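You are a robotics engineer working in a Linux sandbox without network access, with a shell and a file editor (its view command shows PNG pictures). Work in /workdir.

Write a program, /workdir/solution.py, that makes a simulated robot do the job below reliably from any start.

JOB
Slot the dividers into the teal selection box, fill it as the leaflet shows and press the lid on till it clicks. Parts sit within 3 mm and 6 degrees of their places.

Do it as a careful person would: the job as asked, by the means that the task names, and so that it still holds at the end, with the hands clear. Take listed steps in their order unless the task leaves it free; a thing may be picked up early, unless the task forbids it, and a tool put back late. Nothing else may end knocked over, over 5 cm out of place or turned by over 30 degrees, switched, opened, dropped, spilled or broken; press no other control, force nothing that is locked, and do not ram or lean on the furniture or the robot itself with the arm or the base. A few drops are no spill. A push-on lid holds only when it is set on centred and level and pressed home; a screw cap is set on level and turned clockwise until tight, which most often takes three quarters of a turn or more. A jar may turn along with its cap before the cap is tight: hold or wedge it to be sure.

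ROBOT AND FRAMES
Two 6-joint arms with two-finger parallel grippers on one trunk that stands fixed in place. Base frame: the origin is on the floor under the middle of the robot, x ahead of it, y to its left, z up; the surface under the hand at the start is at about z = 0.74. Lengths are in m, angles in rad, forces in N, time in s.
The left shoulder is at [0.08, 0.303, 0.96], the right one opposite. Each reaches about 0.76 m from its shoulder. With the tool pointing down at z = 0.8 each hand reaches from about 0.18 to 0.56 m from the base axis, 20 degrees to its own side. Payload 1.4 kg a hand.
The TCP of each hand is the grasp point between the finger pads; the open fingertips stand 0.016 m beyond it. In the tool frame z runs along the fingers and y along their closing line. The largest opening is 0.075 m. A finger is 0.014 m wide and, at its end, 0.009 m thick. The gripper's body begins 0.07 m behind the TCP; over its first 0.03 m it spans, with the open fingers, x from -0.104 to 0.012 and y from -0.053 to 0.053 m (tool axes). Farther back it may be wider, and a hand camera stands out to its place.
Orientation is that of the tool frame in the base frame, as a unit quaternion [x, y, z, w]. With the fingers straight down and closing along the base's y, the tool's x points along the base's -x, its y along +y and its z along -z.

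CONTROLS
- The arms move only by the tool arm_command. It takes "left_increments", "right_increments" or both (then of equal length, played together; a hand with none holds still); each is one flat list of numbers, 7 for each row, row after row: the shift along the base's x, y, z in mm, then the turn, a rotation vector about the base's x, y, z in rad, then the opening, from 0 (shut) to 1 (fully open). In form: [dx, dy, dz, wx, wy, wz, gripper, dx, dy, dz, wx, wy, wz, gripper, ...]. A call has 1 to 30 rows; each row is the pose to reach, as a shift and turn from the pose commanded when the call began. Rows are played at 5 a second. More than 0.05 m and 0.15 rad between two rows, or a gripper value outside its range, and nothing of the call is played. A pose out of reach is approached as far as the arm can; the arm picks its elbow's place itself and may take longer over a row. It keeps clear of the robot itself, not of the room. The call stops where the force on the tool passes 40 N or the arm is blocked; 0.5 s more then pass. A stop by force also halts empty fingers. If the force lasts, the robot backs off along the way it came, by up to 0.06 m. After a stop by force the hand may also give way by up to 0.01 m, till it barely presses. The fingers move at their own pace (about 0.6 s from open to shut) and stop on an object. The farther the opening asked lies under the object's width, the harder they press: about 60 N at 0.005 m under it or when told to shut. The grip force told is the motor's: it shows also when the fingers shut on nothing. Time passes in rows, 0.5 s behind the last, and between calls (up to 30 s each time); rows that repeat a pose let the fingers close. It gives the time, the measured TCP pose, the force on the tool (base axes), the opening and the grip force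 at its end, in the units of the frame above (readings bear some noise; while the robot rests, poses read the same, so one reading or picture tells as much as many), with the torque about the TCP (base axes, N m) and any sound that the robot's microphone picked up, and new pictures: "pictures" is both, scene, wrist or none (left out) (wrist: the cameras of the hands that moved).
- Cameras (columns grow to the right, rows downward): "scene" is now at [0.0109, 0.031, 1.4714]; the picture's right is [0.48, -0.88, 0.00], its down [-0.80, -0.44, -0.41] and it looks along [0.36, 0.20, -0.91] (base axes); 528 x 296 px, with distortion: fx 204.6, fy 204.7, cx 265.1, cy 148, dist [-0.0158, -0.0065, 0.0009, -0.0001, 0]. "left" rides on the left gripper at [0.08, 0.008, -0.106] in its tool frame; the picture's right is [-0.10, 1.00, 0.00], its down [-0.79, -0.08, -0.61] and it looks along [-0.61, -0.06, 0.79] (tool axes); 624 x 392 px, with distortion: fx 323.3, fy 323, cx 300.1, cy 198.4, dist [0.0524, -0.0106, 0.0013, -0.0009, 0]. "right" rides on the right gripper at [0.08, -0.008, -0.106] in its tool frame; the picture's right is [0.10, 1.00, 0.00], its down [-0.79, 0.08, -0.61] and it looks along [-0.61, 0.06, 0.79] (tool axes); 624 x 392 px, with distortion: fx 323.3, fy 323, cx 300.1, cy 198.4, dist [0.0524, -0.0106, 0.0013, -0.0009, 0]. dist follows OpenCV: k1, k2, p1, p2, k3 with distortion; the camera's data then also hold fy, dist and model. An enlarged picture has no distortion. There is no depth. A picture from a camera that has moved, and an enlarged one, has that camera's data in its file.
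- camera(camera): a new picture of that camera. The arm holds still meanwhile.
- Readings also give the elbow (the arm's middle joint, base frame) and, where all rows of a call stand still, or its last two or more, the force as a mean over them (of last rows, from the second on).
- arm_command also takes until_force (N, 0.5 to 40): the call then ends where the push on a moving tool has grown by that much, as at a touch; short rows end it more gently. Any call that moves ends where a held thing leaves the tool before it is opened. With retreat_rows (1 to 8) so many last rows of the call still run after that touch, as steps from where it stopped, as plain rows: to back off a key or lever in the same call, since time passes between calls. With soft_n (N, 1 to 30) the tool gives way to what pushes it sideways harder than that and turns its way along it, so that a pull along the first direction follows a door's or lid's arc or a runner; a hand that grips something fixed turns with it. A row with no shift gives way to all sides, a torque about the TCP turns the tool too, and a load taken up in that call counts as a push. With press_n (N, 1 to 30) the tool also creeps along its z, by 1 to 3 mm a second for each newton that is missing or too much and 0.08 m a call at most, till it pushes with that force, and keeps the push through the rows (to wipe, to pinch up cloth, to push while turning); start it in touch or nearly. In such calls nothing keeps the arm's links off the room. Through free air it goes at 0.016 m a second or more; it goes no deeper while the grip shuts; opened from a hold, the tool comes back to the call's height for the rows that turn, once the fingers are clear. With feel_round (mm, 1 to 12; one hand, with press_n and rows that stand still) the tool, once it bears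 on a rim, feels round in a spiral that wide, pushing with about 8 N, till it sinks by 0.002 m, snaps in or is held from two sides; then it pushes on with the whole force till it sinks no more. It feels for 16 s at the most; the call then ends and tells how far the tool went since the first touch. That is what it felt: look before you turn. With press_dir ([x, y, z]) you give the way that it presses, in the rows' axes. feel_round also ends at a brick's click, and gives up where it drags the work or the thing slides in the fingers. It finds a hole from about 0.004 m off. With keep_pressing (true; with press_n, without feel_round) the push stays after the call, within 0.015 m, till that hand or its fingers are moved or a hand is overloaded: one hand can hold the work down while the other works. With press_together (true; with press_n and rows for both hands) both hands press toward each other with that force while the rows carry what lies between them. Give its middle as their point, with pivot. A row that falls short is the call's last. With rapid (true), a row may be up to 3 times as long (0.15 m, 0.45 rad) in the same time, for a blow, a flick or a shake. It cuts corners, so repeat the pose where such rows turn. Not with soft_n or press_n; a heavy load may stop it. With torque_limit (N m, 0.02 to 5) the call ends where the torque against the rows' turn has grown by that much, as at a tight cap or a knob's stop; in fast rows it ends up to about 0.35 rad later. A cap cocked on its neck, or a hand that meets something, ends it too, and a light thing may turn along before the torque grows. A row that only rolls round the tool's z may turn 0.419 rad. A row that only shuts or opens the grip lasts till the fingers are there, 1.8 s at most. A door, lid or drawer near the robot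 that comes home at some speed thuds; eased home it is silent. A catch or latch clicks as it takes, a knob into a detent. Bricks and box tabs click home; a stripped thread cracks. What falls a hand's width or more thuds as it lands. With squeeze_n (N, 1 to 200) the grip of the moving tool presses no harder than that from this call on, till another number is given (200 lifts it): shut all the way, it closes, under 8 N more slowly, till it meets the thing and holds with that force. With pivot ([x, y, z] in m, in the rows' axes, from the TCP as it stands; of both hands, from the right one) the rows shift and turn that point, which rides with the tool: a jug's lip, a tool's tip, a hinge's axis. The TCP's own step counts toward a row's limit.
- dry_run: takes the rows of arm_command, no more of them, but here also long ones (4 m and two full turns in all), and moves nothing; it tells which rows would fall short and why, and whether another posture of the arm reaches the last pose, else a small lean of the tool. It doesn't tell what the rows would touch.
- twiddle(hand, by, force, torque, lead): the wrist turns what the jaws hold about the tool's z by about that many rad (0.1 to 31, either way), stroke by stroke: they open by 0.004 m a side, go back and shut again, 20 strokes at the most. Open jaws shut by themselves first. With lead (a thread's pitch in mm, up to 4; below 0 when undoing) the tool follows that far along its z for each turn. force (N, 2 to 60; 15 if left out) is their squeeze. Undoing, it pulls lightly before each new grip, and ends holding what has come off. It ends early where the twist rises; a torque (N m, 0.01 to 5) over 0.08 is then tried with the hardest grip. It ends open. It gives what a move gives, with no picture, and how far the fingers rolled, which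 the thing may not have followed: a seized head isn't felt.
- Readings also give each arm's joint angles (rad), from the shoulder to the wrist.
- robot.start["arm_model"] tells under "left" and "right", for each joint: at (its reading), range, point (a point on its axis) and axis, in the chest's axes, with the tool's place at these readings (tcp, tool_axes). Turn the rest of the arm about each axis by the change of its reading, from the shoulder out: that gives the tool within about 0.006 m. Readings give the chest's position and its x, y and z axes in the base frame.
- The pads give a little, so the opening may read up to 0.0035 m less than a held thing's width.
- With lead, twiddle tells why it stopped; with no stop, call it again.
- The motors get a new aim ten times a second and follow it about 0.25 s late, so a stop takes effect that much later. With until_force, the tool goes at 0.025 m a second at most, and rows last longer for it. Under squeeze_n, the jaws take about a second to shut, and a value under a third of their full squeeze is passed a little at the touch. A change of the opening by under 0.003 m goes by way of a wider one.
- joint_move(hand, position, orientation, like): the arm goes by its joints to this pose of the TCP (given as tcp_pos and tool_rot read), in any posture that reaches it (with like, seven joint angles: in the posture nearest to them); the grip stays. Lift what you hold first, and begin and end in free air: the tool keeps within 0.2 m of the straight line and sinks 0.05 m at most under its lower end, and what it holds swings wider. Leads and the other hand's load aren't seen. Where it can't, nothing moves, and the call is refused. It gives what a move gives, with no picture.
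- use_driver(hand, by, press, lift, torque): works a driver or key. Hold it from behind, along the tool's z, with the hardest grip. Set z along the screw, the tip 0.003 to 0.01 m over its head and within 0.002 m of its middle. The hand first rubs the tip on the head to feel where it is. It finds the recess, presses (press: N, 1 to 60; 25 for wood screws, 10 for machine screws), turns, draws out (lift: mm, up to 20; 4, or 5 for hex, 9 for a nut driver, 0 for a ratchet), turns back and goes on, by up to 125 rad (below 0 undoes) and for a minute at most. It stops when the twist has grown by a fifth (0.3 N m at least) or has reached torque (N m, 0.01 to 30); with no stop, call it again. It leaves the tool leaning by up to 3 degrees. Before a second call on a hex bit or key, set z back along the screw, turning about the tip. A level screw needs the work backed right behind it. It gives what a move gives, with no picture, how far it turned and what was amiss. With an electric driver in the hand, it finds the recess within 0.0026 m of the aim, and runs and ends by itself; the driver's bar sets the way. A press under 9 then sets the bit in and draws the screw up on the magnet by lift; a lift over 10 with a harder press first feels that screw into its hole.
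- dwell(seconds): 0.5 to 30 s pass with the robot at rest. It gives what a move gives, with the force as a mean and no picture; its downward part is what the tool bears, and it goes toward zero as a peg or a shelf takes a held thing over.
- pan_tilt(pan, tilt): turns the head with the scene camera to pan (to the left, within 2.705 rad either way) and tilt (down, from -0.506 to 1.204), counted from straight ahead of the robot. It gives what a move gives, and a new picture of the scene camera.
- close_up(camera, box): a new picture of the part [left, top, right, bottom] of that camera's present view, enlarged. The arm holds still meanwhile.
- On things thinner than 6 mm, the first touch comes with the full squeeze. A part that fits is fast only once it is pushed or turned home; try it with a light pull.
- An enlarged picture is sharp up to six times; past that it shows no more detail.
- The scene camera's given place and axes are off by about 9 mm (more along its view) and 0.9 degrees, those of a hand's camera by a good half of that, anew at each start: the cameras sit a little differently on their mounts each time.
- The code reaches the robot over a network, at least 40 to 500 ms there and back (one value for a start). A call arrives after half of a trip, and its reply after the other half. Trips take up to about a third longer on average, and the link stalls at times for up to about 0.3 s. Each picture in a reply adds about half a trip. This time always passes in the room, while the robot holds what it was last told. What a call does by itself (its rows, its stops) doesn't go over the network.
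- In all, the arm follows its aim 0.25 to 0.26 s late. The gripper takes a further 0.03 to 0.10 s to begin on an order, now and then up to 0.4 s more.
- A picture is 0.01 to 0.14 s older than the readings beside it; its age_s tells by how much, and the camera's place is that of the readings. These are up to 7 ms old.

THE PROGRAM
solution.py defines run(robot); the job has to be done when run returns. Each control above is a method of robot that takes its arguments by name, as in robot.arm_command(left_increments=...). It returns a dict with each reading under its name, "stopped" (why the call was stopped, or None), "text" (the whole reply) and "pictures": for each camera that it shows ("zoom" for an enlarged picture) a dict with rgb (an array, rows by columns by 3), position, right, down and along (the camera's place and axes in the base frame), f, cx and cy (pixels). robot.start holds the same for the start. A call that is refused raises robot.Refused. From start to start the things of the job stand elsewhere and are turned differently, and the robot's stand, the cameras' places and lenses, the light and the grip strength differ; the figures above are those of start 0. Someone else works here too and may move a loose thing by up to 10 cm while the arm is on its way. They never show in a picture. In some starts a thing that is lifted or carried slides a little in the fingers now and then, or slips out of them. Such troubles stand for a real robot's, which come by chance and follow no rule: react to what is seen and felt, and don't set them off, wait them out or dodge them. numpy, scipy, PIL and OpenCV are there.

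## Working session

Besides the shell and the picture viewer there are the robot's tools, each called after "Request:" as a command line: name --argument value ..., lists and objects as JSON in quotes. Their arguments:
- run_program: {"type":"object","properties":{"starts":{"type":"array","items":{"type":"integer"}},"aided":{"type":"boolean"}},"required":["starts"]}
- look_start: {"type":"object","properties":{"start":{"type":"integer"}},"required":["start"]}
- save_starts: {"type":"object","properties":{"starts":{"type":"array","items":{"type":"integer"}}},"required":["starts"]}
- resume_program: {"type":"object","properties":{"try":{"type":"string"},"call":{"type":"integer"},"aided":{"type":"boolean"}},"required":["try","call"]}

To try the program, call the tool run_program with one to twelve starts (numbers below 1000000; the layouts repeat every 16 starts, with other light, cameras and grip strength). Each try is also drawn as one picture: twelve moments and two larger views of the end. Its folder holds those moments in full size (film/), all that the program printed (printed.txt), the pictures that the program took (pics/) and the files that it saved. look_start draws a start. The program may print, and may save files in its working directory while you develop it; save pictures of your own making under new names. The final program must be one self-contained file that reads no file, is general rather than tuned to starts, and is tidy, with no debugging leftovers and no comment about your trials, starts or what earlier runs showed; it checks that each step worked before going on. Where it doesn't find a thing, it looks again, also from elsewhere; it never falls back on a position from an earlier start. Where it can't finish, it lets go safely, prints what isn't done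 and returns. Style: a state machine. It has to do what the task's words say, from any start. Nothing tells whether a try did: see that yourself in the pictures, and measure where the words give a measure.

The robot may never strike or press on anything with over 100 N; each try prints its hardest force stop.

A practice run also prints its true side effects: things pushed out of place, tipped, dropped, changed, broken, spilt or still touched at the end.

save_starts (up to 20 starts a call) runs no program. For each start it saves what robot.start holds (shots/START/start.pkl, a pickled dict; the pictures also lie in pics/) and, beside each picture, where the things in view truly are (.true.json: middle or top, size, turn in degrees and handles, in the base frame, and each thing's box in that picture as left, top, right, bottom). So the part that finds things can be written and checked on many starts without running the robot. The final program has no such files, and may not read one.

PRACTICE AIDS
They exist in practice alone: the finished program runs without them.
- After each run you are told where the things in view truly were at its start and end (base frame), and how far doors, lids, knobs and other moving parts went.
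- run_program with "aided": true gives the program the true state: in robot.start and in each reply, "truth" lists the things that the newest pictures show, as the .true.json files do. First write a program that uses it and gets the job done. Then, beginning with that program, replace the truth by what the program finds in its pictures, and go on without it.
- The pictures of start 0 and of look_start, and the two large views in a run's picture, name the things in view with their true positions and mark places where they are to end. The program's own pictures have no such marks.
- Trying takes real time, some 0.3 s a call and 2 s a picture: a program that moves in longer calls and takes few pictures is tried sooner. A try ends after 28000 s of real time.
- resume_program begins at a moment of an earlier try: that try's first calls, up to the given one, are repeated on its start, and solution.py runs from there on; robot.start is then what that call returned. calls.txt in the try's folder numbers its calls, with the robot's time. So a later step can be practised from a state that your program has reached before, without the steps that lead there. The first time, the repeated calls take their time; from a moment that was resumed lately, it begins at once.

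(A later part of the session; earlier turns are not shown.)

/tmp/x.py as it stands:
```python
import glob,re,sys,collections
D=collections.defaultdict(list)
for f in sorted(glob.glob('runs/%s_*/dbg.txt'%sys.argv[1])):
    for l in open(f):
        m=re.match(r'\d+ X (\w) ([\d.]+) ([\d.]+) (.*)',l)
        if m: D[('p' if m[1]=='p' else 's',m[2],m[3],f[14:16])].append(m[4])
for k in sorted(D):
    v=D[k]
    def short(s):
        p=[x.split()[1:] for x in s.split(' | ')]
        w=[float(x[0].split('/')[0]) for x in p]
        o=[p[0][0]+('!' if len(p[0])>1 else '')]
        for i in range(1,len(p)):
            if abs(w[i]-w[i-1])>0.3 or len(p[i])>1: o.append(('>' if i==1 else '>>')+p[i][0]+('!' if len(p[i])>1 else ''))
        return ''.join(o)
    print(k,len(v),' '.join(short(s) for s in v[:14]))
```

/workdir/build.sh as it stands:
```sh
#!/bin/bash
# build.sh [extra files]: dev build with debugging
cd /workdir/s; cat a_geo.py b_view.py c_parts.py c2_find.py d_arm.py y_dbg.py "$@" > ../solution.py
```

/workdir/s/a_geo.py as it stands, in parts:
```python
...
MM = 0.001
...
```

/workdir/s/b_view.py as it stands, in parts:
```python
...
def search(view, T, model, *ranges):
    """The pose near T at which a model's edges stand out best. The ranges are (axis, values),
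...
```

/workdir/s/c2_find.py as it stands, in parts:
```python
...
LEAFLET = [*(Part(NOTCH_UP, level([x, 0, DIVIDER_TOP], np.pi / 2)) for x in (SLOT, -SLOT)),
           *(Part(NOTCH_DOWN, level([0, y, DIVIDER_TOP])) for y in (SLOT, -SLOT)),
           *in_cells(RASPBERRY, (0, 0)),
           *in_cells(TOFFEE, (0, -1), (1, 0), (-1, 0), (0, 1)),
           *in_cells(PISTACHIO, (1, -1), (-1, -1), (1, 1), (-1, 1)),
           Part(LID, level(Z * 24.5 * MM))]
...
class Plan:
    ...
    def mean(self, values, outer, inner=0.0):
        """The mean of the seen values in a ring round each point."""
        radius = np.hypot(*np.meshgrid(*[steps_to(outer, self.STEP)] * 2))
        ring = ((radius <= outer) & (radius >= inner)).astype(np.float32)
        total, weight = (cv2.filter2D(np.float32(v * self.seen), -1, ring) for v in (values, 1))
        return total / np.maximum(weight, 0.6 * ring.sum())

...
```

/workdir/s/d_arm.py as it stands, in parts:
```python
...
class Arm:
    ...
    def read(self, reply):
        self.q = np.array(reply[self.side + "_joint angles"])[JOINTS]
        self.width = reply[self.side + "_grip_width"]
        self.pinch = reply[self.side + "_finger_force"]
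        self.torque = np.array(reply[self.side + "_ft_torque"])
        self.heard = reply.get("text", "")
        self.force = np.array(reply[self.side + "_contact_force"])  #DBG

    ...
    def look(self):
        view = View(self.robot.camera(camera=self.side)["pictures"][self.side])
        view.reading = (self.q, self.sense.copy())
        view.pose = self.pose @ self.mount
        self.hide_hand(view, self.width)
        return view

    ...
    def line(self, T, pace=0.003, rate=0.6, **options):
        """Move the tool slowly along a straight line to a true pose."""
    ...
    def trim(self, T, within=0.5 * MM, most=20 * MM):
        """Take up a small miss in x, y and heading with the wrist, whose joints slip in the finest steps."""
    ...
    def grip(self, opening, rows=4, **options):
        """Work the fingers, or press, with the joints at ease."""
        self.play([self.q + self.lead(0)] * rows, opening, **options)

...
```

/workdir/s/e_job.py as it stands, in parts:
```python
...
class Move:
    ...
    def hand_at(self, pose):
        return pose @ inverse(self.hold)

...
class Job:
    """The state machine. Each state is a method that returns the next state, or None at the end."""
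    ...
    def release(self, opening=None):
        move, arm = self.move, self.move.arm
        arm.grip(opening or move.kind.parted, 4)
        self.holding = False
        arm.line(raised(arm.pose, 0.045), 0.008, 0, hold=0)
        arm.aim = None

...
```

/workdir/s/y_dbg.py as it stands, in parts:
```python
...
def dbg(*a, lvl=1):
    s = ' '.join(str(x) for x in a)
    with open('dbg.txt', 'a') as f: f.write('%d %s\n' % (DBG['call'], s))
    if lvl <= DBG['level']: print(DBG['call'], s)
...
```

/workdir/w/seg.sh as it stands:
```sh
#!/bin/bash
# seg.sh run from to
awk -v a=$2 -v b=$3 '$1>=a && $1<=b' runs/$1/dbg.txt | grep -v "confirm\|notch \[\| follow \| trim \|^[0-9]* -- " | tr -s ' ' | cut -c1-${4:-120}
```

```bash
cd /workdir; w/seg.sh 049_start240 175 235 150; grep "^1[67][0-9] \(follow\|trim\)" runs/049_start240/dbg.txt | tr -s ' ' | cut -c1-150 | head -30; ls runs/049_start240/fit1[6-9]* | tr '\n' ' '
```

```text
175 box right [ 0.7 -0.7 1.2 -1.2 -1. -1.3] share 0.87 n 113 s 2.6
175 thread [ 4.9 -1.3 27.7 -24.2 -26. -0.7]
181 box right [ 0. -0.6 0.3 -1.8 -0.1 0.3] share 0.85 n 112 s 1.5
181 thread [ 5.2 0.1 27.6 -16.7 -24.3 -0.1]
183 box right [-0.3 -0.2 -1.8 -2.3 1.2 1.4] share 0.85 n 108 s 2.9
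183 lowered [ 4.5 0.4 17.1 -6.3 -7.3 2.3] [-0.8 -4. 11.6]
183 RECOVER 2.0 [268.1 104.2 797.1]
188 held [ 0. 0. -0. 5.3 -0. 0.8] share 1.00 n 26 w 2.0
188 box right [-0.5 1.3 -0.2 2.1 -0.9 6.8] share 0.95 n 138 s 1.5
189 head box [-0.3 0.3 0. -0.8 -0.4 2.6] share 1.00
189 side on [ -2.5 -0. -0.1 -5. -233. -0.8] share 0.97 n 38
189 NO REACH
192 held [ 0. -0. 0. -6.6 0. -3.3] share 0.80 n 20 w 2.0
192 box right [-1.4 -1.4 -0.8 -4.7 3.2 0.1] share 0.90 n 122 s 1.4
192 align [ 3.3 3.5 -3.2 4.6 -7.5 1.5]
194 held [-0. -0. 0. -3.4 0. -1.2] share 0.84 n 21 w 2.0
194 box right [ 0.7 -1.1 -0.5 -2.5 -0.8 -1.4] share 0.88 n 119 s 1.6
194 align [ 1.3 -1. 1.1 -9.7 -1.1 0. ]
197 held [-0. -0. 0. -2. -0. -1.1] share 0.88 n 22 w 2.0
197 box right [-0.3 0.4 1.1 -0.1 -1.3 1.4] share 0.88 n 123 s 2.5
197 align [-0.2 0.7 2. -2.7 9.4 -0.4]
198 dipped [-0.1 -0.5 0.2 2.9 1.3 -0.6] [0.6 0.2 2.7] torque 0.05
199 box right [-0.4 0.1 -0.3 -0.4 0.2 0.8] share 0.86 n 115 s 0.6
199 thread [-0.2 -0.2 25.4 3.5 1.4 -0.8]
201 box right [-0.5 0.2 -1.8 -1.5 1.6 2. ] share 0.89 n 111 s 3.1
201 lowered [-0.8 -1.3 16.4 -4.4 5.6 -1.2] [ 0.4 1.3 12.5]
201 RECOVER 2.0 [270.8 105.8 796.5]
206 held [ 0. 0. 0. 0. -0. 1.] share 0.44 n 11 w 2.0
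206 box right [ 0.2 -0.1 0. -0.1 -0. 3.4] share 0.96 n 137 s 0.8
207 head box [ 0.2 -0.3 0.1 -1. -0.6 1.9] share 0.97
207 side on [ 0.3 -0. -0.1 -5.4 -236.8 -0.8] share 0.92 n 36
207 NO REACH
210 held [ 0. -0. 0. -6.5 0. -4.2] share 0.84 n 21 w 2.0
210 box right [-0.1 -0.2 -0.6 -2.2 -0.4 3.9] share 0.89 n 122 s 1.0
210 align [ 0.7 -1.1 -0.8 -7.7 -1.6 2.2]
215 held [ 0. -0. 0. -3.2 0. -0.9] share 0.80 n 20 w 2.0
215 box right [ 1.4 -0.3 0.5 0.2 -1.8 -2.1] share 0.90 n 121 s 2.1
215 align [ 1.9 -0.8 -0.8 -13.5 -12.8 1.8]
217 held [-0. -0. 0. -1.8 -0. -0.5] share 0.88 n 22 w 2.0
217 box right [ 0.8 -0.6 0.3 -0.9 -0.9 -2.5] share 0.87 n 118 s 1.8
217 align [ 0.7 -0.2 -0.4 -10.5 -3.9 0. ]
218 dipped [ 2.4 0.8 -2.2 3.9 -5.7 3.8] [-1.2 -2.6 3.5] torque -0.19
219 box right [-0.8 -0.6 -0.5 -3. 1.2 2.4] share 0.85 n 112 s 1.4
219 thread [ 1.1 0.6 23.4 1.6 -4.2 0.6]
221 box right [ 0.7 -0.1 -0.8 -0.6 -0.3 -1. ] share 0.88 n 110 s 1.9
221 lowered [ 0.2 0.1 16.7 -2.6 4.9 -3.2] [-0.2 0.4 11.6]
221 RECOVER 2.0 [270.4 104.3 796.9]
226 held [-0. -0.1 0. -2.7 -0. -0.6] share 1.00 n 25 w 2.0
226 box right [ 0.8 0.5 0.5 2. -1.6 0.6] share 0.96 n 138 s 0.8
227 head box [ 0.7 0. 0.3 -0.9 -0.5 1.9] share 0.99
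227 side on [ -0. 0. -0.3 -4.2 -237. -0.8] share 0.97 n 36
227 NO REACH
230 held [ 0. 0. 0. -6.6 0. -5.4] share 0.88 n 22 w 2.0
230 box right [ 0.1 -0.3 -0.2 -1.5 0.1 0.6] share 0.87 n 119 s 0.4
230 align [-0.8 0.3 -1. -3.2 -2.8 -6.2]
160 follow right [ 0. 0. 0. 2.2 -1.5 0. ] leads [[-8, -35, -27, -23, -17, -10], [8, 23, 26, 20, 18, 11]]
162 follow right [ 3.6 -9.8 9.7 -13.1 0.4 -0.2] leads [[-8, -35, -33, -23, -17, -10], [8, 29, 26, 28, 18, 11]]
162 trim [ 0.9 -2. -4. ]
163 follow right [-1. 0. 0. 0.3 -1. -2.2] leads [[-8, -35, -33, -23, -17, -10], [8, 29, 26, 28, 19, 12]]
163 trim [-0.1 -0.2 -1.9]
164 trim [-1.1 0.9 0.3]
165 follow right [ 0. -1. 1. -11.8 4.4 0. ] leads [[-8, -35, -33, -15, -20, -10], [8, 29, 26, 28, 19, 12]]
165 trim [-1.9 -1.8 0.1]
166 follow right [ 0. 0. 0. -4.3 -3.5 -1. ] leads [[-8, -35, -33, -15, -18, -10], [8, 29, 26, 31, 19, 12]]
166 trim [-0.2 -1.6 -0.9]
167 follow right [-2. 0. 0. 5.6 -1.4 0. ] leads [[-8, -35, -33, -15, -18, -10], [8, 29, 26, 27, 20, 12]]
167 trim [-0. 1.2 1.3]
168 follow right [ 0. 0. 0. -0.5 1.7 0. ] leads [[-8, -35, -33, -14, -19, -10], [8, 29, 26, 27, 20, 12]]
168 trim [-0.4 0.4 1.3]
170 follow right [ 4.4 -15.7 21. 14.6 -0. 0.8] leads [[-8, -35, -33, -14, -19, -10], [8, 29, 26, 27, 20, 12]]
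171 trim [-0. 6.9 0.8]
172 follow right [-2. -4. -2. 21.5 10.4 0. ] leads [[-8, -35, -33, -29, -26, -10], [8, 29, 26, 27, 20, 12]]
172 trim [-1. 5.8 2.7]
173 follow right [ -2. 0. 0. -15.9 -6.2 0.6] leads [[-8, -35, -33, -18, -22, -10], [8, 29, 26, 27, 20, 12]]
173 trim [-1.6 -2.5 2.4]
174 follow right [-1. 0. 2. -1.4 -6.9 2. ] leads [[-8, -35, -33, -18, -17, -12], [8, 29, 26, 28, 20, 12]]
174 trim [ 0.5 -0.4 3.7]
175 trim [-0.2 -1.1 0.7]
176 follow right [ 1. 0. -2. 9.9 2.4 0. ] leads [[-8, -35, -33, -18, -17, -12], [8, 29, 26, 21, 18, 12]]
176 trim [0.8 1.3 0.1]
177 follow right [-1. 0. 2. 4.6 0. 0. ] leads [[-8, -35, -33, -21, -17, -12], [8, 29, 26, 21, 18, 12]]
177 trim [0.6 2.1 1.2]
178 follow right [ 0. 0. 0. -7.4 0. 0. ] leads [[-8, -35, -33, -16, -17, -12], [8, 29, 26, 21, 18, 12]]
178 trim [-0.8 -1.2 0.7]
179 follow right [ 1. 0. 0. -5.3 0.6 0. ] leads [[-8, -35, -33, -16, -18, -12], [8, 29, 26, 25, 18, 12]]
runs/049_start240/fit161_146.jpg runs/049_start240/fit161_147.jpg runs/049_start240/fit164_148.jpg runs/049_start240/fit164_149.jpg runs/049_start240/fit169_150.jpg runs/049_start240/fit169_151.jpg runs/049_start240/fit171_152.jpg runs/049_start240/fit175_153.jpg runs/049_start240/fit181_154.jpg runs/049_start240/fit183_155.jpg runs/049_start240/fit188_156.jpg runs/049_start240/fit188_157.jpg runs/049_start240/fit189_158.jpg runs/049_start240/fit189_159.jpg runs/049_start240/fit192_160.jpg runs/049_start240/fit192_161.jpg runs/049_start240/fit194_162.jpg runs/049_start240/fit194_163.jpg runs/049_start240/fit197_164.jpg runs/049_start240/fit197_165.jpg runs/049_start240/fit199_166.jpg 
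```

```bash
cd /workdir; python3 - <<'E'
import glob,re,numpy as np
rows=[]
for f in sorted(glob.glob('runs/04[2-9]*/dbg.txt')):
    L=open(f).read().split('\n'); kind=None; cur=None
    for l in L:
        m=re.match(r'(\d+) == (\d+) (\w+)',l)
        if m: kind=m.group(3); cur=None
        m=re.search(r'grasp off .* width ([\d.]+) ([-\d.]+)',l)
        if m and kind in('toffee','raspberry','pistachio'):
            cur=[f.split('/')[1],kind,float(m.group(1)),float(m.group(2)),'',0.0,int(l.split()[0])]; rows.append(cur); first=True
        if cur:
            if 'BACK OFF' in l: cur[4]='back'; cur=None
            elif 'left the tool' in l and 'HALTED' in l or re.search('RECOVER',l): 
                cur[4]='drop' if 'left the tool' in l or float(l.split()[2])<34 else 'rec'
                if cur[4]=='drop': cur=None
            elif 'seek held' in l:
                v=[float(x) for x in re.findall(r'[-\d.]+',l.split('[')[1].split(']')[0])]
                if not first: cur[5]=max(cur[5],np.hypot(v[0],v[2]))
                first=False
            elif ' placed ' in l: cur=None
for ks in (('toffee','raspberry'),('pistachio',)):
    R=[r for r in rows if r[1] in ks and r[4]!='back']
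    for lo,hi in ((0,1.0),(1.0,1.5),(1.5,2.2),(2.2,3),(3,4),(4,99)):
        S=[r for r in R if lo<=r[3]<hi]
        if S: print(ks[0],lo,hi,len(S),'drops',sum(r[4]=='drop' for r in S),'slides',sum(r[5]>2 for r in S),'w %.1f'%np.mean([r[2] for r in S]))
from collections import Counter
print(Counter(r[0] for r in rows if r[5]>2 or r[4]=='drop'))
print([r for r in rows if r[4]=='drop'])
E
grep -h "dipped" runs/04[2-9]*/dbg.txt | tr -d '[]' | awk '{t=$NF; if ($5<4 && (t>0.25||t<-0.12)) print}' | head -30; grep -h "dipped" runs/04[2-9]*/dbg.txt | wc -l;  grep -h "dipped" runs/04[2-9]*/dbg.txt | tr -d '[]' | awk '$5>=4' | wc -l
```

```text
toffee 0 1.0 9 drops 2 slides 0 w 37.3
toffee 1.0 1.5 35 drops 3 slides 1 w 37.1
toffee 1.5 2.2 39 drops 1 slides 2 w 35.8
toffee 2.2 3 78 drops 0 slides 15 w 35.2
toffee 3 4 33 drops 2 slides 5 w 34.7
toffee 4 99 3 drops 0 slides 0 w 33.0
pistachio 0 1.0 1 drops 0 slides 0 w 39.4
pistachio 1.0 1.5 14 drops 0 slides 0 w 39.3
pistachio 1.5 2.2 49 drops 0 slides 4 w 39.2
pistachio 2.2 3 20 drops 0 slides 0 w 39.0
pistachio 3 4 15 drops 1 slides 0 w 38.7
pistachio 4 99 51 drops 1 slides 4 w 38.2
Counter({'044_start201': 4, '043_start207': 3, '044_start207': 3, '045_start201': 3, '045_start221': 3, '049_start236': 3, '049_start241': 3, '043_start200': 2, '043_start201': 2, '045_start212': 2, '045_start217': 2, '045_start219': 2, '045_start220': 2, '043_start205': 1, '043_start206': 1, '049_start244': 1, '049_start245': 1, '049_start246': 1, '049_start247': 1})
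[['043_start207', 'toffee', 37.1, 1.1, 'drop', 0.0, 324], ['044_start201', 'toffee', 35.4, 2.1, 'drop', 0.0, 241], ['045_start201', 'toffee', 34.8, 3.1, 'drop', 0.0, 192], ['045_start212', 'toffee', 34.5, 3.3, 'drop', 0.0, 211], ['045_start221', 'raspberry', 37.5, 0.9, 'drop', np.float64(0.9486832980505138), 174], ['049_start236', 'pistachio', 38.5, 4.3, 'drop', np.float64(12.081390648431166), 438], ['049_start241', 'toffee', 36.9, 1.3, 'drop', 0.0, 249], ['049_start241', 'toffee', 37.3, 1.1, 'drop', 0.0, 300], ['049_start244', 'pistachio', 38.7, 3.6, 'drop', 0.0, 379], ['049_start247', 'raspberry', 37.7, 0.8, 'drop', 0.0, 171]]
131 dipped  -0.2  -4.1   2.1 -10.1   1.8   0.8  -3.8 -10.6   1.6 torque -0.19
98 dipped  0.2 -0.1 -0.6 -4.6  1.2 -2.6 -0.2  0.3  3.3 torque -0.15
170 dipped  5.   6.7  1.5 18.4 -7.7  3.2 -1.7 -8.8  6.3 torque -0.47
218 dipped  2.4  0.8 -2.2  3.9 -5.7  3.8 -1.2 -2.6  3.5 torque -0.19
244 dipped  0.7 -2.   2.8 -5.6 -1.9  2.  0.9 0.4 3.5 torque -0.16
257 dipped  -0.2  -1.5   3.1 -10.7   3.4  -1.5  1.6 -0.1  2.8 torque -0.13
298 dipped  0.4  0.5 -0.7 -3.2 -0.8  0.5  0.7 -0.7  3.5 torque -0.16
314 dipped  0.7 -1.1  0.7 -5.4  0.7  0.7 -0.9 -1.3  3.7 torque -0.15
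191
23
```

```bash
cd /workdir; ls; ls w; grep -il "crush\|squash\|dent\|broke" -r runs/*/printed.txt runs/*/dbg.txt 2>/dev/null | head; cat w/grips.py; for b in s_bak_0*; do echo $b $(grep -h "^FUDGY\|squeeze" $b/c2_find.py | head -3 | cut -c1-150); done
```

```text
build.sh
dbg.txt
final.sh
final_046.py
pics
res.sh
runs
s
s_bak_025
s_bak_028
s_bak_030
s_bak_035
s_bak_042
s_bak_045
shots
solution.py
start0
w
D.pkl
D2.pkl
D3.pkl
a.png
an1.py
an2.py
arm0.py
b.png
base0.py
box0.py
cams.pkl
dbg.txt
divs.py
ed.py
ev.sh
fitb.py
fitl.py
fl.py
grips.py
hv.py
kin0.py
knob.py
knob2.py
lg.sh
lib0.py
lint.py
m.py
mod.py
mont.py
mt.py
ov0.png
ov1.png
scene.py
seg.sh
sq.py
sv.py
t1.py
t10.py
t11.py
t12.py
t13.py
t14.py
t2.py
t3.py
t4.py
t5.py
t6.py
tf.py
tp.py
truth1.pkl
vis0.py
import sys,glob,re
for d in sorted(glob.glob('runs/%s_start*'%sys.argv[1])):
    try: L=open(d+'/dbg.txt').read().split('\n')
    except: continue
    out=[];cur=None
    for l in L:
        m=re.match(r'(\d+) == (\d+) (\w+) \w+ ?(left|right)?',l)
        if m: cur=[m[3][0]+(m[4] or '?')[0],m[1],[]] if m[3][0] in 'rtp' else None; 
        if m and cur: out.append(cur)
        if cur is None: continue
        m=re.search(r'grasp off.*width ([\d.]+) ([-\d.]+)',l)
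        if m: cur[2].append('%s/%s'%(m[1],m[2]))
        m=re.search(r'held still.* w ([\d.]+) f ([-\d.]+)',l)
        if m and (len(cur[2])<2 or abs(float(cur[2][-1].split('/')[0])-float(m[1]))>0.3): cur[2].append('%s/%s'%(m[1],m[2]))
    print(d[5:], ' | '.join('%s %s'%(c[0],'>'.join(c[2])) for c in out if c[2]))
s_bak_025 def __init__(self, name, edges, size, turns, depth, wide, parted, squeeze, **looks): self.squeeze = squeeze return Kind(name, divider_edges, DIVIDER, 2, depth=9, wide=22, parted=18, squeeze=20)
s_bak_028 def __init__(self, name, edges, size, turns, depth, wide, parted, squeeze, **looks): self.squeeze = squeeze return Kind(name, divider_edges, DIVIDER, 2, depth=9, wide=22, parted=18, squeeze=20)
s_bak_030 def __init__(self, name, edges, size, turns, depth, wide, parted, squeeze, **looks): self.squeeze = squeeze return Kind(name, divider_edges, DIVIDER, 2, depth=9, wide=22, parted=18, squeeze=20)
s_bak_035 def __init__(self, name, edges, size, turns, depth, wide, parted, squeeze, **looks): self.squeeze = squeeze return Kind(name, divider_edges, DIVIDER, 2, depth=9, wide=22, parted=18, squeeze=40)
s_bak_042 # The squeeze, the opening that the fingers may not pass, and the least and most opening of a sound hold. Grip = namedtuple("Grip", "squeeze stop least most") FUDGY, CAKEY = Grip(1.3, 32.5 NOTES.md build.sh dbg.txt final.sh final_046.py pics res.sh runs s s_bak_025 s_bak_028 s_bak_030 s_bak_035 s_bak_042 s_bak_045 shots solution.py start0 w MM, 24 NOTES.md build.sh dbg.txt final.sh final_046.py pics res.sh runs s s_bak_025 s_bak_028 s_bak_030 s_bak_035 s_bak_042 s_bak_045 shots solution.py start0 w MM, 38.4 NOTES.md build.sh dbg.txt final.sh final_046.py pics res.sh runs s s_bak_025 s_bak_028 s_bak_030 s_bak_035 s_bak_042 s_bak_045 shots solution.py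 start0 w MM), Grip(1.5, 0, 24 NOTES.md build.sh dbg.txt final.sh final_046.py pics res.sh runs s s_bak_025 s_bak_028 s_bak_030 s_bak_035 s_bak_042 s_bak_045 shots solution.py start0 w MM, 39.8 NOTES.md build.sh dbg.txt final.sh final_046.py pics res.sh runs s s_bak_025 s_bak_028 s_bak_030 s_bak_035 s_bak_042 s_bak_045 shots solution.py start0 w MM)
s_bak_045 # The squeeze, the opening that the fingers may not pass, and the least and most opening of a sound hold. Grip = namedtuple("Grip", "squeeze stop least most") FUDGY, CAKEY = Grip(1.3, 32.5 NOTES.md build.sh dbg.txt final.sh final_046.py pics res.sh runs s s_bak_025 s_bak_028 s_bak_030 s_bak_035 s_bak_042 s_bak_045 shots solution.py start0 w MM, 24 NOTES.md build.sh dbg.txt final.sh final_046.py pics res.sh runs s s_bak_025 s_bak_028 s_bak_030 s_bak_035 s_bak_042 s_bak_045 shots solution.py start0 w MM, 38.4 NOTES.md build.sh dbg.txt final.sh final_046.py pics res.sh runs s s_bak_025 s_bak_028 s_bak_030 s_bak_035 s_bak_042 s_bak_045 shots solution.py start0 w MM), Grip(1.5, 0, 24 NOTES.md build.sh dbg.txt final.sh final_046.py pics res.sh runs s s_bak_025 s_bak_028 s_bak_030 s_bak_035 s_bak_042 s_bak_045 shots solution.py start0 w MM, 39.8 NOTES.md build.sh dbg.txt final.sh final_046.py pics res.sh runs s s_bak_025 s_bak_028 s_bak_030 s_bak_035 s_bak_042 s_bak_045 shots solution.py start0 w MM)
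```

```bash
cd /workdir; for x in 6 7 8 9 10 11 12 13; do echo "#### x$x"; cat s/x$x.py | cut -c1-220 | head -30; done; for r in 036 037 038 039 040 041; do ls -d runs/${r}_* | tr '\n' ' '; done
```

```text
#### x6
def zoomed(arm, P, k, tag):
    v = arm.look(); dbg_keep(tag, pic=arm.robot.last['pictures'][arm.side], pose=v.pose, hidden=v.hidden, tool=arm.pose, width=arm.width)
    zoom_at(arm.robot, arm.side, v.pixels(P), k); p = arm.robot.last['pictures']['zoom']; z = View(p)
    base = View(DBG['log'][-1][2]['pic'])
    dbg_keep(tag + '_zoom', pic=p, pose=v.pose @ inverse(base.pose) @ z.pose, tool=arm.pose, width=arm.width)
def run(robot):
    robot = Counted(robot); DBG['level'] = 0; DBG['draw'] = False
    L, R = Arm(robot, 'left'), Arm(robot, 'right')
    for a in (L, R): resync(a); park(a)
    box = level([0.39, -0.015, BOX_TOP]); tr = robot.start['truth'] if 'truth' in robot.start else pickle.load(open('/workdir/w/truth1.pkl', 'rb'))
    try:
        calibrate(L, box)
        for n in ('raspberry brownie', 'toffee brownie', 'pistachio blondie'):
            t = [t for t in tr if t['name'] == n][0]
            c = np.array(t['centre'][:2] + [0.774]); yaw = wrap(np.radians(t['yaw']), np.pi / 2)
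            G = hand_down(c + Z * 0.007, yaw)
            L.go(hand_down(c + [-0.03, 0.01, 0.06], yaw - 0.6, 0.45), opening=0.075); zoomed(L, c - Z * 0.012, 3, n)
            L.go(raised(G, 0.05), opening=0.056); L.settle(raised(G, 0.025)); L.settle(raised(G, 0.025)); zoomed(L, c - Z * 0.01, 3, n)
            L.line(G); zoomed(L, c - Z * 0.01, 2.5, n)
            out = []
            for f in (1, 2, 3, 5, 8):
                t0 = robot.last.get('clock', 0); r = L.grip(0, 8, squeeze_n=f); out.append((f, round(L.width * 1000, 1), r['left_finger_force']))
            print(n, out); zoomed(L, c - Z * 0.01, 2.5, n + '_held')
            t0 = r['clock']; r = L.grip(0.05, 1); print('open', L.width, r['clock'] - t0)
            L.line(raised(G, 0.05), 0.01)
        park(L); calibrate(R, box)
        c = np.array([0.52, -0.245, 0.76])
        for T in (hand_down(c + [-0.1, 0.0, 0.05], 0, 0.6), hand_down(c + [0, 0, 0.1], 0.26, 0.3), hand_down(c + [0, 0, 0.05], 0.26, 0.3)):
            R.go(T); zoomed(R, c, 4, 'lid')
            zoomed(R, c + turn(Z * 0.26) @ [0.084, 0.084, -0.015], 4, 'lidcorner')
#### x7
def run(robot):
    robot = Counted(robot); DBG['level'] = 1; DBG['draw'] = False
    print({k: robot.start[k] for k in ('right_tcp_pos', 'right_contact_force', 'right_grip_width')})
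    resumed(robot, 1)
    sc = View(robot.camera(camera='scene')['pictures']['scene'])
    zoom_at(robot, 'scene', sc.pixels([0.389, -0.014, 0.79]), 5); robot.camera(camera='right')
    r = robot.arm_command(right_increments=[0, 0, 0, 0, 0, 0, 0.2] * 3, pictures='none'); print(r['right_tcp_pos'], r['right_contact_force'])
    zoom_at(robot, 'scene', sc.pixels([0.389, -0.014, 0.79]), 5)
#### x8
def both(R, scene, P, tag, k=4.5):
    v = R.look(); dbg_keep(tag, pic=R.robot.last['pictures'][R.side], pose=v.pose, hidden=v.hidden, tool=R.pose, width=R.width)
    zoom_at(R.robot, 'scene', scene.pixels(P), k); dbg_keep(tag + '_scene', pic=R.robot.last['pictures']['zoom'], tool=R.pose)
    return v
def show(r): print([l for l in r['text'].split('\n') if not l.startswith(('left', 'truth', 'chest', 'head', 'right_e', 'right_j', 'right j', 'right_tool'))])
def run(robot):
    robot = Counted(robot); DBG['level'] = 1; DBG['draw'] = False
    L, R = Arm(robot, 'left'), Arm(robot, 'right')
    for a in (L, R): resync(a); park(a)
    scene = View(robot.pan_tilt(pan=0.0, tilt=1.1)['pictures']['scene'])
    box = level([0.39, -0.015, BOX_TOP])
    try:
        DBG['level'] = 0; calibrate(R, box); DBG['level'] = 1
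        G = hand_down([0.52, -0.245, 0.773], np.radians(15), 0.2); P = hand_down([0.39, -0.015, 0.785 + 0.022], 0, 0.2)
        print(R.slack(G), R.slack(P))
        R.go(raised(G, 0.06), opening=0.045); R.settle(raised(G, 0.025)); both(R, scene, G[:3, 3], 'hover'); R.line(G)
        r = R.grip(0, 5, squeeze_n=40); print(R.width, r['right_finger_force'])
        both(R, scene, G[:3, 3], 'gripped')
        R.line(raised(G, 0.07), 0.008); both(R, scene, R.pose[:3, 3], 'lifted')
        R.go(raised(P, 0.06), 0.02); see_box(R, box, both(R, scene, R.pose[:3, 3], 'high'))
        exact(R, box, raised(P, 0.022)); both(R, scene, R.pose[:3, 3], 'low')
        r = R.line(P, 0.002); print(to_twist(inverse(P) @ R.pose) * 1000); show(r); both(R, scene, R.pose[:3, 3], 'on')
        for f in (8, 16, 30):
            r = R.play([R.chain.solve(R.aim, R.q)] * 10, press_n=f, press_dir=[0, 0, -1]); print(f, to_twist(inverse(P) @ R.pose) * 1000); show(r)
        both(R, scene, R.pose[:3, 3], 'pressed')
        r = R.grip(0.045); show(r); R.line(raised(P, 0.06), 0.008); both(R, scene, P[:3, 3], 'free')
    finally:
        dbg_save()
#### x9
import re
def run(robot):
    robot = Counted(robot)
    L, R = Arm(robot, 'left'), Arm(robot, 'right')
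    for a in (L, R): resync(a)
    L.go(hand_down((0.3, 0.45, 1.1), 0, 0.5)); R.go(hand_down((0.3, -0.25, 0.9), 1.57, 0), opening=0.02)
    def dry(arm, poses, op):
        nums = [np.r_[(T[:3, 3] - arm.aim[:3, 3]) / MM, turn_vector(T[:3, :3] @ arm.aim[:3, :3].T), op] for T in poses]
        t = robot.dry_run(**{arm.side + '_increments': np.ravel(nums).tolist()})['text']
        m = re.search(r'\(row (\d+): (.*?);', t)
        return (int(m.group(1)) - 1, m.group(2)[-12:]) if m else (len(poses) - 1, 'ok')
    xs = np.arange(0.26, 0.1739, -0.003)
    for op in (0.27, 1.0):
      for yaw in (1.57, -1.57, 1.35, 1.75):
        if op == 1.0 and yaw != 1.57: continue
        for pitch, lean in ((0, 0), (0.3, 0), (0.6, 0), (-0.3, 0), (0, 0.1), (0, 0.2)):
            out = []
            for z in (0.777, 0.80, 0.83, 0.86):
                i, why = dry(R, [frame((x, -0.256, z), turn(Y * lean) @ hand_down((0, 0, 0), yaw, pitch)[:3, :3]) for x in xs], op)
                out.append('%d%s' % (round(xs[i] * 1000), '' if 'body' in why else why))
            print(op, yaw, pitch, lean, out)
    R.go(hand_down((0.33, -0.25, 0.86), 1.9, 0.9)); R.look()
    R.go(hand_down((0.28, -0.25, 0.83), 1.57, 0.0)); L.go(hand_down((0.27, 0.15, 0.85), -1.57, 0.9)); L.look()
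#### x10
def run(robot):
    robot = Counted(robot)
    arms = [Arm(robot, s) for s in ("left", "right")]
    for a in arms: a.go(hand_down([0.3, 0.45 if a.side == "left" else -0.45, 1.1], 0, 0.5), 0.04)
    log = []
    a = arms[0]
    T = hand_down([0.39, -0.05, 0.87], 0, 0.5)
    a.go(T)
    for mode in ('neutral', 'hold', 'long'):
        for s in (np.array([1, -1, 1, -1, 1, -1.]), np.array([-1, 1, -1, 1, -1, 1.])):
            cmd = a.q + s * (FRICTION + 0.012)
            for k in range(12):
                if k and mode != 'hold': cmd = cmd + s * 0.002
                rows = [a.q + 0.0 * s] * 2 + [cmd] * 3 if mode == 'neutral' else [cmd] * 3 if mode == 'hold' else [cmd] * 12
                r = a.play(rows)
                log.append((cmd.copy(), a.q.copy(), r[a.side + '_tcp_pos'], r[a.side + '_tool_rot']))
    pickle.dump(log, open('log.pkl', 'wb'))
#### x11
import re
def run(robot):
    arm = Arm(robot, 'right')
    arm.go(hand_down([0.33, -0.25, 0.95], 0, 0))
    res = {}
    for opening in (0.3, 1.0):
      for y in (-0.4, -0.3, -0.2, -0.1, 0.0):
        for yaw in (-90, -45, 0, 45, 90):
            line = []
            for z in (0.775, 0.82, 0.86, 0.9, 0.95):
                if opening == 1.0 and (y not in (-0.2,) ): continue
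                xs = np.arange(0.31, 0.165, -0.005)[:29]
                rows = []
                for x in xs:
                    T = hand_down([x, y, z], np.radians(yaw), 0)
                    rows += list(np.r_[(T[:3, 3] - arm.aim[:3, 3]) / MM, turn_vector(T[:3, :3] @ arm.aim[:3, :3].T), opening])
                r = robot.dry_run(right_increments=rows)
                m = re.search(r'row (\d+): ([^;)]*)', r['text'])
                res[opening, y, yaw, z] = (xs[int(m.group(1)) - 1], m.group(2)) if m else (0, r['text'][:80])
    pickle.dump(res, open('map.pkl', 'wb'))
    print(r['text'][:400])
#### x12

# dividers with a deliberate lengthwise error, then the lid on the otherwise empty box
_side = Job.sight_side_on
def _biased(self):
    ok = _side(self)
    b = [3.5, -3.5, 3.5, -3.5][len(self.placed)] * MM * (1 if self.box[1, 3] > 0 else -1)
    self.move.hold = self.move.hold @ frame(X * b)
    return ok
Job.sight_side_on = _biased
del LEAFLET[4:-1]
import re
_fin = Job.finish
def _finish(self):
    arm = self.arms[1]; self.park(arm)
    arm.go(hand_down([0.33, -0.2, 0.95], 1.57, 0))
    for yaw in (84, 90, 96):
        for z in (0.777, 0.8):
            xs = np.arange(0.24, 0.211, -0.001)[:29]; rows = []
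            for x in xs:
                T = hand_down([x, -0.15, z], np.radians(yaw), 0)
                rows += list(np.r_[(T[:3, 3] - arm.aim[:3, 3]) / MM, turn_vector(T[:3, :3] @ arm.aim[:3, :3].T), 0.3])
            m = re.search(r'row (\d+): ([^;)]*)', self.robot.dry_run(right_increments=rows)['text'])
            x = xs[int(m.group(1)) - 1] if m else 0
            dbg('limit', yaw, z, round(x * 1000), round(1000 * clearance(hand_down([x, -0.15, z], np.radians(yaw), 0)), 1))
    return _fin(self)
Job.finish = _finish
#### x13

_rep = dbg_reply
def dbg_reply(arm, r):
    _rep(arm, r)
    if arm.opening < 0.04: dbg('G %.1f: w %.1f f %.1f' % (arm.opening * 1000, arm.width * 1000, r[arm.side + '_finger_force']))
_grasp = Job.grasp
def grasp(self):
    global SQUEEZE
    SQUEEZE = 40 if len(self.placed) % 2 or self.move.kind not in BROWNIES else 200
    dbg('G squeeze', SQUEEZE)
    return _grasp(self)
Job.grasp = grasp
runs/036_start50 runs/037_start50 runs/037_start52 runs/037_start54 runs/038_start52 runs/039_start49 runs/039_start50 runs/039_start52 runs/039_start55 runs/040_start52 runs/040_start55 runs/040_start71 runs/040_start87 runs/041_start103 runs/041_start55 runs/041_start71 runs/041_start87 
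```

```bash
cd /workdir; python3 w/grips.py 049 | cut -c1-330; grep -n "SQUEEZE\|squeeze" s_bak_035/*.py s_bak_030/c2_find.py | cut -c1-200 | head -20
```

```text
049_start236 rl 32.6/5.7>32.6/5.9 | tl 36.0/1.3>36.0/2.3 | tl 37.3/1.1>37.3/0.7 | tl 34.9/3.0>35.1/0.8>33.4/4.6 | tl 35.2/2.6>35.2/2.5 | pl 39.0/2.5>39.0/1.8 | pl 37.9/7.0>37.9/6.2 | pl 38.5/4.3>29.1/0.0 | pl 39.1/1.7>39.1/2.3 | pl 39.2/1.8>39.2/2.0
049_start237 rr 36.3/1.7>36.3/1.5 | tl 35.4/2.1>35.4/2.6 | tl 35.3/2.1>35.3/2.5 | tl 34.9/2.2>34.9/2.7 | tl 35.2/2.5>35.2/2.1 | pr 39.5/1.7>39.5/1.8 | pr 38.1/5.7>38.1/4.9 | pl 39.4/1.4>39.4/1.6 | pl 39.1/2.0>39.1/2.2
049_start238 rl 35.6/2.1>35.6/2.1 | tl 35.8/1.6>35.8/2.3>36.1/1.5>35.8/1.6 | tl 35.7/2.5>35.7/1.9>35.4/1.9>35.7/2.1 | tl 36.9/1.0>36.9/0.8 | tl 35.0/2.3>35.0/3.3 | pr 38.4/5.9>38.4/5.7 | pl 38.3/4.8>38.3/5.4 | pl 38.5/3.4>38.4/3.8 | pl 38.9/2.8>38.9/3.5
049_start239 rl 34.8/2.6>34.8/3.2 | tl 35.0/2.1>35.0/2.3 | tl 35.0/3.0>35.0/2.6 | tl 35.6/2.1>35.6/2.5 | tl 35.6/2.4>35.6/2.4 | pl 38.4/4.5>38.4/4.4 | pl 38.1/5.9>38.1/6.1 | pl 39.1/1.6>39.1/2.2 | pl 38.2/6.2>38.2/5.5
049_start240 
049_start241 rl 37.4/0.8>37.4/1.3 | tl 36.9/1.3 | tl 35.0/2.8>35.0/2.6 | tl 37.3/1.1>37.3/1.5 | tl 35.8/2.6>35.8/2.3 | tl 37.2/1.0>37.2/1.4
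049_start242 rl 35.4/1.8>35.4/2.1 | tl 35.3/2.3>35.3/2.8>35.9/2.2 | tl 36.8/1.2>36.8/1.1>37.1/1.5 | tl 34.6/3.4>34.6/2.6 | tl 34.5/3.1>34.5/3.7 | pl 39.4/1.1>39.4/1.5 | pl 38.9/2.6>38.9/1.9 | pl 38.8/2.8>38.8/3.1 | pl 38.4/5.7>38.4/5.8
049_start243 rl 34.9/2.8>34.9/2.7 | tl 35.1/2.9>35.1/2.1 | tl 34.6/3.0>34.6/1.7 | tl 36.8/1.7>36.8/1.4 | tl 34.9/2.3>34.9/2.6 | pl 38.8/2.8>38.8/2.7 | pl 38.3/5.0>38.3/5.2 | pl 38.5/3.4>38.5/3.1 | pl 38.7/3.2>38.7/2.9
049_start244 rl 35.3/2.2>35.4/2.2 | tl 34.6/2.9>34.6/2.4 | tl 37.2/1.3>37.1/1.6 | tl 34.8/2.8>34.8/2.8 | tl 35.0/2.7>35.0/2.7 | pl 38.7/3.6 | pl 38.0/5.9>38.0/5.7 | pl 38.5/3.6>38.5/3.3 | pl 38.4/5.8>38.4/6.4>37.7/6.1 | pl 38.2/6.2>38.2/6.1
049_start245 rl 35.2/2.4>35.2/2.7 | tl 34.7/2.7>34.7/3.2 | tl 34.4/3.5>34.4/3.2 | tl 35.0/3.0>35.0/2.8 | tl 37.2/1.4>37.2/1.1 | pl 39.2/2.1>39.2/2.0 | pl 38.1/5.1>38.1/6.0 | pl 39.2/1.6>39.2/2.1 | pl 38.0/6.6>38.0/5.3
049_start246 rr 35.0/2.7>35.0/2.6 | tl 35.6/2.4>35.6/2.5 | tl 36.9/1.3>36.9/1.3 | tl 34.7/3.1>34.7/3.2 | tl 37.1/1.0>37.1/1.4 | pr 39.0/1.7>39.0/1.8 | pl 39.1/2.4>39.1/2.4 | pl 39.0/2.6>39.0/2.7 | pl 39.3/1.8>39.3/2.4
049_start247 rl 37.7/0.8 | rl 34.9/3.1>34.9/2.8 | tl 35.3/2.0>35.3/2.3 | tl 34.9/3.3>33.2/5.0 | tl 37.2/1.3>37.2/1.2 | tl 34.9/2.7>34.9/3.6 | pl 39.2/2.0>39.2/2.2 | pl 39.3/1.5>39.3/2.1 | pl 38.8/3.6>38.8/3.0 | pl 39.3/2.0>39.3/2.1
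s_bak_035/c2_find.py:59:    def __init__(self, name, edges, size, turns, depth, wide, parted, squeeze, **looks):
s_bak_035/c2_find.py:63:        self.squeeze = squeeze
s_bak_035/c2_find.py:82:    return Kind(name, divider_edges, DIVIDER, 2, depth=9, wide=22, parted=18, squeeze=40)
s_bak_035/c2_find.py:86:    return Kind(name, brownie_edges, (BROWNIE, BROWNIE, BROWNIE_HEIGHT), 4, depth=9, wide=55, parted=46, squeeze=2.5,
s_bak_035/c2_find.py:94:LID = Kind("lid", knob_edges, (2 * LID_HALF, 2 * LID_HALF, 33 * MM), 4, depth=16, wide=45, parted=45, squeeze=40)
s_bak_035/e_job.py:382:        reply = arm.grip(0, 6, squeeze_n=kind.squeeze)
s_bak_035/e_job.py:433:        """Note how far the fit of a freshly squeezed brownie is from where it truly is."""
s_bak_035/x1.py:16:            r = R.grip(0, squeeze_n=20); dbg('width', R.width * 1000, r['right_finger_force'])
s_bak_035/x2.py:26:        r = L.grip(0, 6, squeeze_n=10); dbg('width', L.width * 1000, r['left_finger_force'], to_twist(inverse(G) @ L.pose) * 1000)
s_bak_035/x4.py:7:    R.grip(0.025, squeeze_n=6)
s_bak_035/x4.py:24:            t0 = robot.last['clock']; r = L.grip(0, 8, squeeze_n=f); out.append((f, round(L.width * 1000, 1), r['left_finger_force'], round(r['clock'] - t0, 1)))
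s_bak_035/x4.py:26:        t0 = robot.last['clock']; r = L.grip(0.05, 2, squeeze_n=3); print('open', L.width, r['clock'] - t0)
s_bak_035/x6.py:22:                t0 = robot.last.get('clock', 0); r = L.grip(0, 8, squeeze_n=f); out.append((f, round(L.width * 1000, 1), r['left_finger_force']))
s_bak_035/x8.py:17:        r = R.grip(0, 5, squeeze_n=40); print(R.width, r['right_finger_force'])
s_bak_030/c2_find.py:68:    def __init__(self, name, edges, size, turns, depth, wide, parted, squeeze, **looks):
s_bak_030/c2_find.py:72:        self.squeeze = squeeze
s_bak_030/c2_find.py:91:    return Kind(name, divider_edges, DIVIDER, 2, depth=9, wide=22, parted=18, squeeze=20)
s_bak_030/c2_find.py:95:    return Kind(name, brownie_edges, (BROWNIE, BROWNIE, BROWNIE_HEIGHT), 4, depth=9, wide=55, parted=46, squeeze=2.5,
s_bak_030/c2_find.py:103:LID = Kind("lid", lid_edges, (2 * LID_HALF, 2 * LID_HALF, 33 * MM), 4, depth=16, wide=45, parted=45, squeeze=40)
```

```bash
cd /workdir; cat > s/x16.py <<'E'

LEAFLET[:] = [LEAFLET[4], LEAFLET[5], LEAFLET[9]]
def grasp(self):
    move, arm, kind = self.move, self.move.arm, self.move.kind
    for _ in range(3):
        arm.line(move.hand_at(move.pick), 0.004)
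        if abs((move.held - move.pick)[2, 3]) < 2 * MM: break
    arm.trim(move.hand_at(move.pick), 0.9 * MM)
    f = {(339, -15): 4, (389, -115): 7, (390, 85): 10, (289, 85): 15, (389, -15): 25}
    f = min(f.items(), key=lambda e: np.abs(np.array(e[0]) - self.box[:2, 3] * 1000).sum())[1]
    out = []
    for _ in range(4):
        with suppress(Halted): arm.grip(0, 3, squeeze_n=f)
        out.append('%.1f/%.1f' % (arm.width * 1000, arm.pinch))
    arm.look()
    print(kind.name, f, out)
    self.release(kind.wide); arm.look()
    self.placed[move.goal] = move; self.audited.add(move.goal); self.loose.remove(move.part); self.tries.clear()
    return self.choose
Job.grasp = grasp
Job.hide_contents = lambda *a, **k: None
plan_draw = lambda *a: None
E
./build.sh e_job.py x16.py; python3 -c "import solution"
```

```text
(no output)
```

Request:
run_program --starts '[236,237,239,240,233]'

```text
start 236: the program ran to its end; ended at 131 s after 86 calls; force stops 0; side effects: none; picture: runs/050_start236/film.png
truly, at the start (base frame, m): 
truly, at the end (base frame, m): 
raspberry brownie 4 ['39.3/1.6', '33.0/4.5', '33.0/4.7', '33.0/4.7']
toffee brownie 4 ['39.8/1.1', '34.4/3.7', '34.4/3.5', '34.4/3.2']
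pistachio blondie 4 ['39.2/4.3', '39.2/2.5', '39.2/2.4', '39.2/2.4']
The box is filled and its lid is on.

start 237: the program ran to its end; ended at 162 s after 96 calls; force stops 0; side effects: none; picture: runs/050_start237/film.png
truly, at the start (base frame, m): 
truly, at the end (base frame, m): 
raspberry brownie 7 ['39.4/2.7', '32.8/5.2', '32.8/5.0', '32.8/5.3']
toffee brownie 7 ['39.4/2.3', '32.7/5.7', '32.8/5.1', '32.8/5.4']
pistachio blondie 7 ['39.5/1.7', '38.0/6.8', '38.0/7.2', '38.0/7.0']
The box is filled and its lid is on.

start 239: the program ran to its end; ended at 151 s after 89 calls; force stops 0; side effects: none; picture: runs/050_start239/film.png
truly, at the start (base frame, m): 
truly, at the end (base frame, m): 
raspberry brownie 10 ['35.9/3.1', '31.9/7.4', '31.9/7.2', '31.9/7.4']
toffee brownie 10 ['40.1/0.4', '29.8/7.2', '29.8/7.1', '29.8/6.7']
pistachio blondie 10 ['39.9/0.3', '37.8/6.3', '37.8/6.2', '37.8/6.9']
The box is filled and its lid is on.

start 240: the program ran to its end; ended at 154 s after 89 calls; force stops 0; side effects: sel bite0 broken; sel bite4 broken; picture: runs/050_start240/film.png
truly, at the start (base frame, m): 
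truly, at the end (base frame, m): 
raspberry brownie 15 ['37.4/1.3', '29.2/8.4', '25.9/9.5', '25.9/9.1']
toffee brownie 15 ['37.6/2.7', '29.2/8.2', '26.4/10.3', '26.4/10.3']
pistachio blondie 15 ['38.3/6.3', '37.6/10.6', '37.6/10.5', '37.6/10.2']
The box is filled and its lid is on.

start 233: the program ran to its end; ended at 153 s after 91 calls; force stops 0; side effects: sel bite0 broken; sel bite4 broken; sel bite8 broken; picture: runs/050_start233/film.png
truly, at the start (base frame, m): 
truly, at the end (base frame, m): 
raspberry brownie 25 ['36.4/3.2', '24.9/17.3', '18.4/16.8', '15.2/21.5']
toffee brownie 25 ['36.1/3.5', '24.6/14.3', '18.8/19.9', '16.6/21.9']
pistachio blondie 25 ['37.6/10.7', '33.7/21.8', '33.5/20.2', '33.5/20.2']
The box is filled and its lid is on.
```

```bash
cd /workdir; python3 - <<'E'
import glob,re,numpy as np
out=[]
for f in sorted(glob.glob('runs/04[0-9]*/dbg.txt')):
    L=open(f).read().split('\n'); kind=None; st=''; first=False
    for l in L:
        m=re.match(r'(\d+) == (\d+) (\w+)',l)
        if m: kind=m.group(3)
        m=re.match(r'\d+ -- (\w+)',l)
        if m: st=m.group(1)
        if 'grasp off' in l: first=True; w=l.split('width')[1]
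        if 'seek held' in l:
            v=[float(x) for x in re.findall(r'[-\d.]+',l.split('[')[1].split(']')[0])]
            sh=float(l.split('share')[1].split()[0])
            if (not first or kind=='lid') and np.hypot(v[0],v[2])>1.8 and sh>0.6: out.append((st,kind[:3],f.split('/')[1][:3]+f.split('/')[1][9:],v[0],v[2],v[4],w,l.split()[-1]))
            first=False
for o in sorted(out,key=lambda o:(o[0],o[4])): print(*o)
E
```

```text
align tof 044201 0.1 -6.0 15.4  37.5 1.3 37.5
align tof 044201 0.6 -5.9 38.6  34.5 2.9 34.5
align ras 044207 0.1 -5.9 6.3  35.3 2.3 35.3
align tof 049241 -0.3 -5.4 5.7  35.0 2.8 35.0
align pis 045217 -0.3 -5.1 3.1  39.2 1.9 39.2
align pis 045219 0.3 -4.6 0.1  38.0 5.3 37.9
align pis 044207 -0.1 -4.5 3.3  39.5 1.9 39.5
align ras 045212 -0.6 -4.5 6.3  35.6 2.7 35.4
align tof 045201 -0.1 -4.4 -6.4  35.5 2.2 35.5
align tof 045221 0.4 -4.4 4.0  35.4 2.7 35.4
align tof 045201 0.3 -4.3 31.8  34.8 2.6 34.8
align tof 043200 -0.1 -3.8 8.7  35.4 2.3 35.4
align tof 049236 0.0 -3.8 4.6  34.9 3.0 33.4
align tof 043201 0.1 -3.6 14.1  35.1 3.4 35.1
align tof 043206 -0.6 -3.6 -2.0  36.0 1.6 36.0
align pis 049245 1.1 -3.6 38.4  38.0 6.6 37.9
align tof 045221 -1.1 -3.3 2.1  35.5 2.3 35.7
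align tof 043200 0.0 -3.1 15.4  34.8 2.7 34.8
align tof 045220 -0.0 -3.0 1.7  34.6 3.2 34.6
align pis 049236 -1.0 -2.5 -27.2  39.1 1.7 39.1
align lid 043201 -0.1 -2.4 -2.5  26.1 33.1 25.7
align tof 044207 -0.2 -2.3 11.2  35.1 2.3 35.1
align tof 043207 -1.4 -2.1 2.0  35.5 2.5 35.5
align lid 049247 0.4 -2.0 158.7  25.8 36.4 25.8
align tof 049246 -1.2 -1.7 -10.0  34.7 3.1 34.7
align tof 043207 -2.8 -1.4 -13.5  34.7 2.9 34.5
align lid 044201 1.9 -1.1 6.4  26.4 33.0 26.4
align lid 049236 -2.2 -0.0 3.1  26.1 37.3 26.1
align tof 043203 -1.6 1.2 34.0  37.1 0.9 37.1
carry pis 045220 0.7 -7.0 -18.4  38.2 5.9 39.1
carry pis 045219 0.2 -5.5 -0.7  39.2 1.6 39.6
carry tof 045217 0.3 -4.4 26.3  35.6 2.5 35.6
carry tof 043205 -1.1 -3.4 36.4  36.4 1.6 36.4
carry tof 043207 2.4 -3.1 14.4  34.7 2.9 34.8
carry ras 044201 -0.0 -2.5 5.6  34.7 2.7 34.7
carry tof 043201 0.2 -2.3 15.6  34.4 3.1 33.3
carry lid 049245 1.6 -1.6 17.7  26.0 32.2 26.0
carry lid 044201 1.8 -0.6 11.3  26.4 33.0 26.4
carry lid 049236 -1.6 1.0 3.0  26.1 37.3 26.1
carry lid 049242 2.1 1.2 -1.2  26.0 34.1 26.0
```

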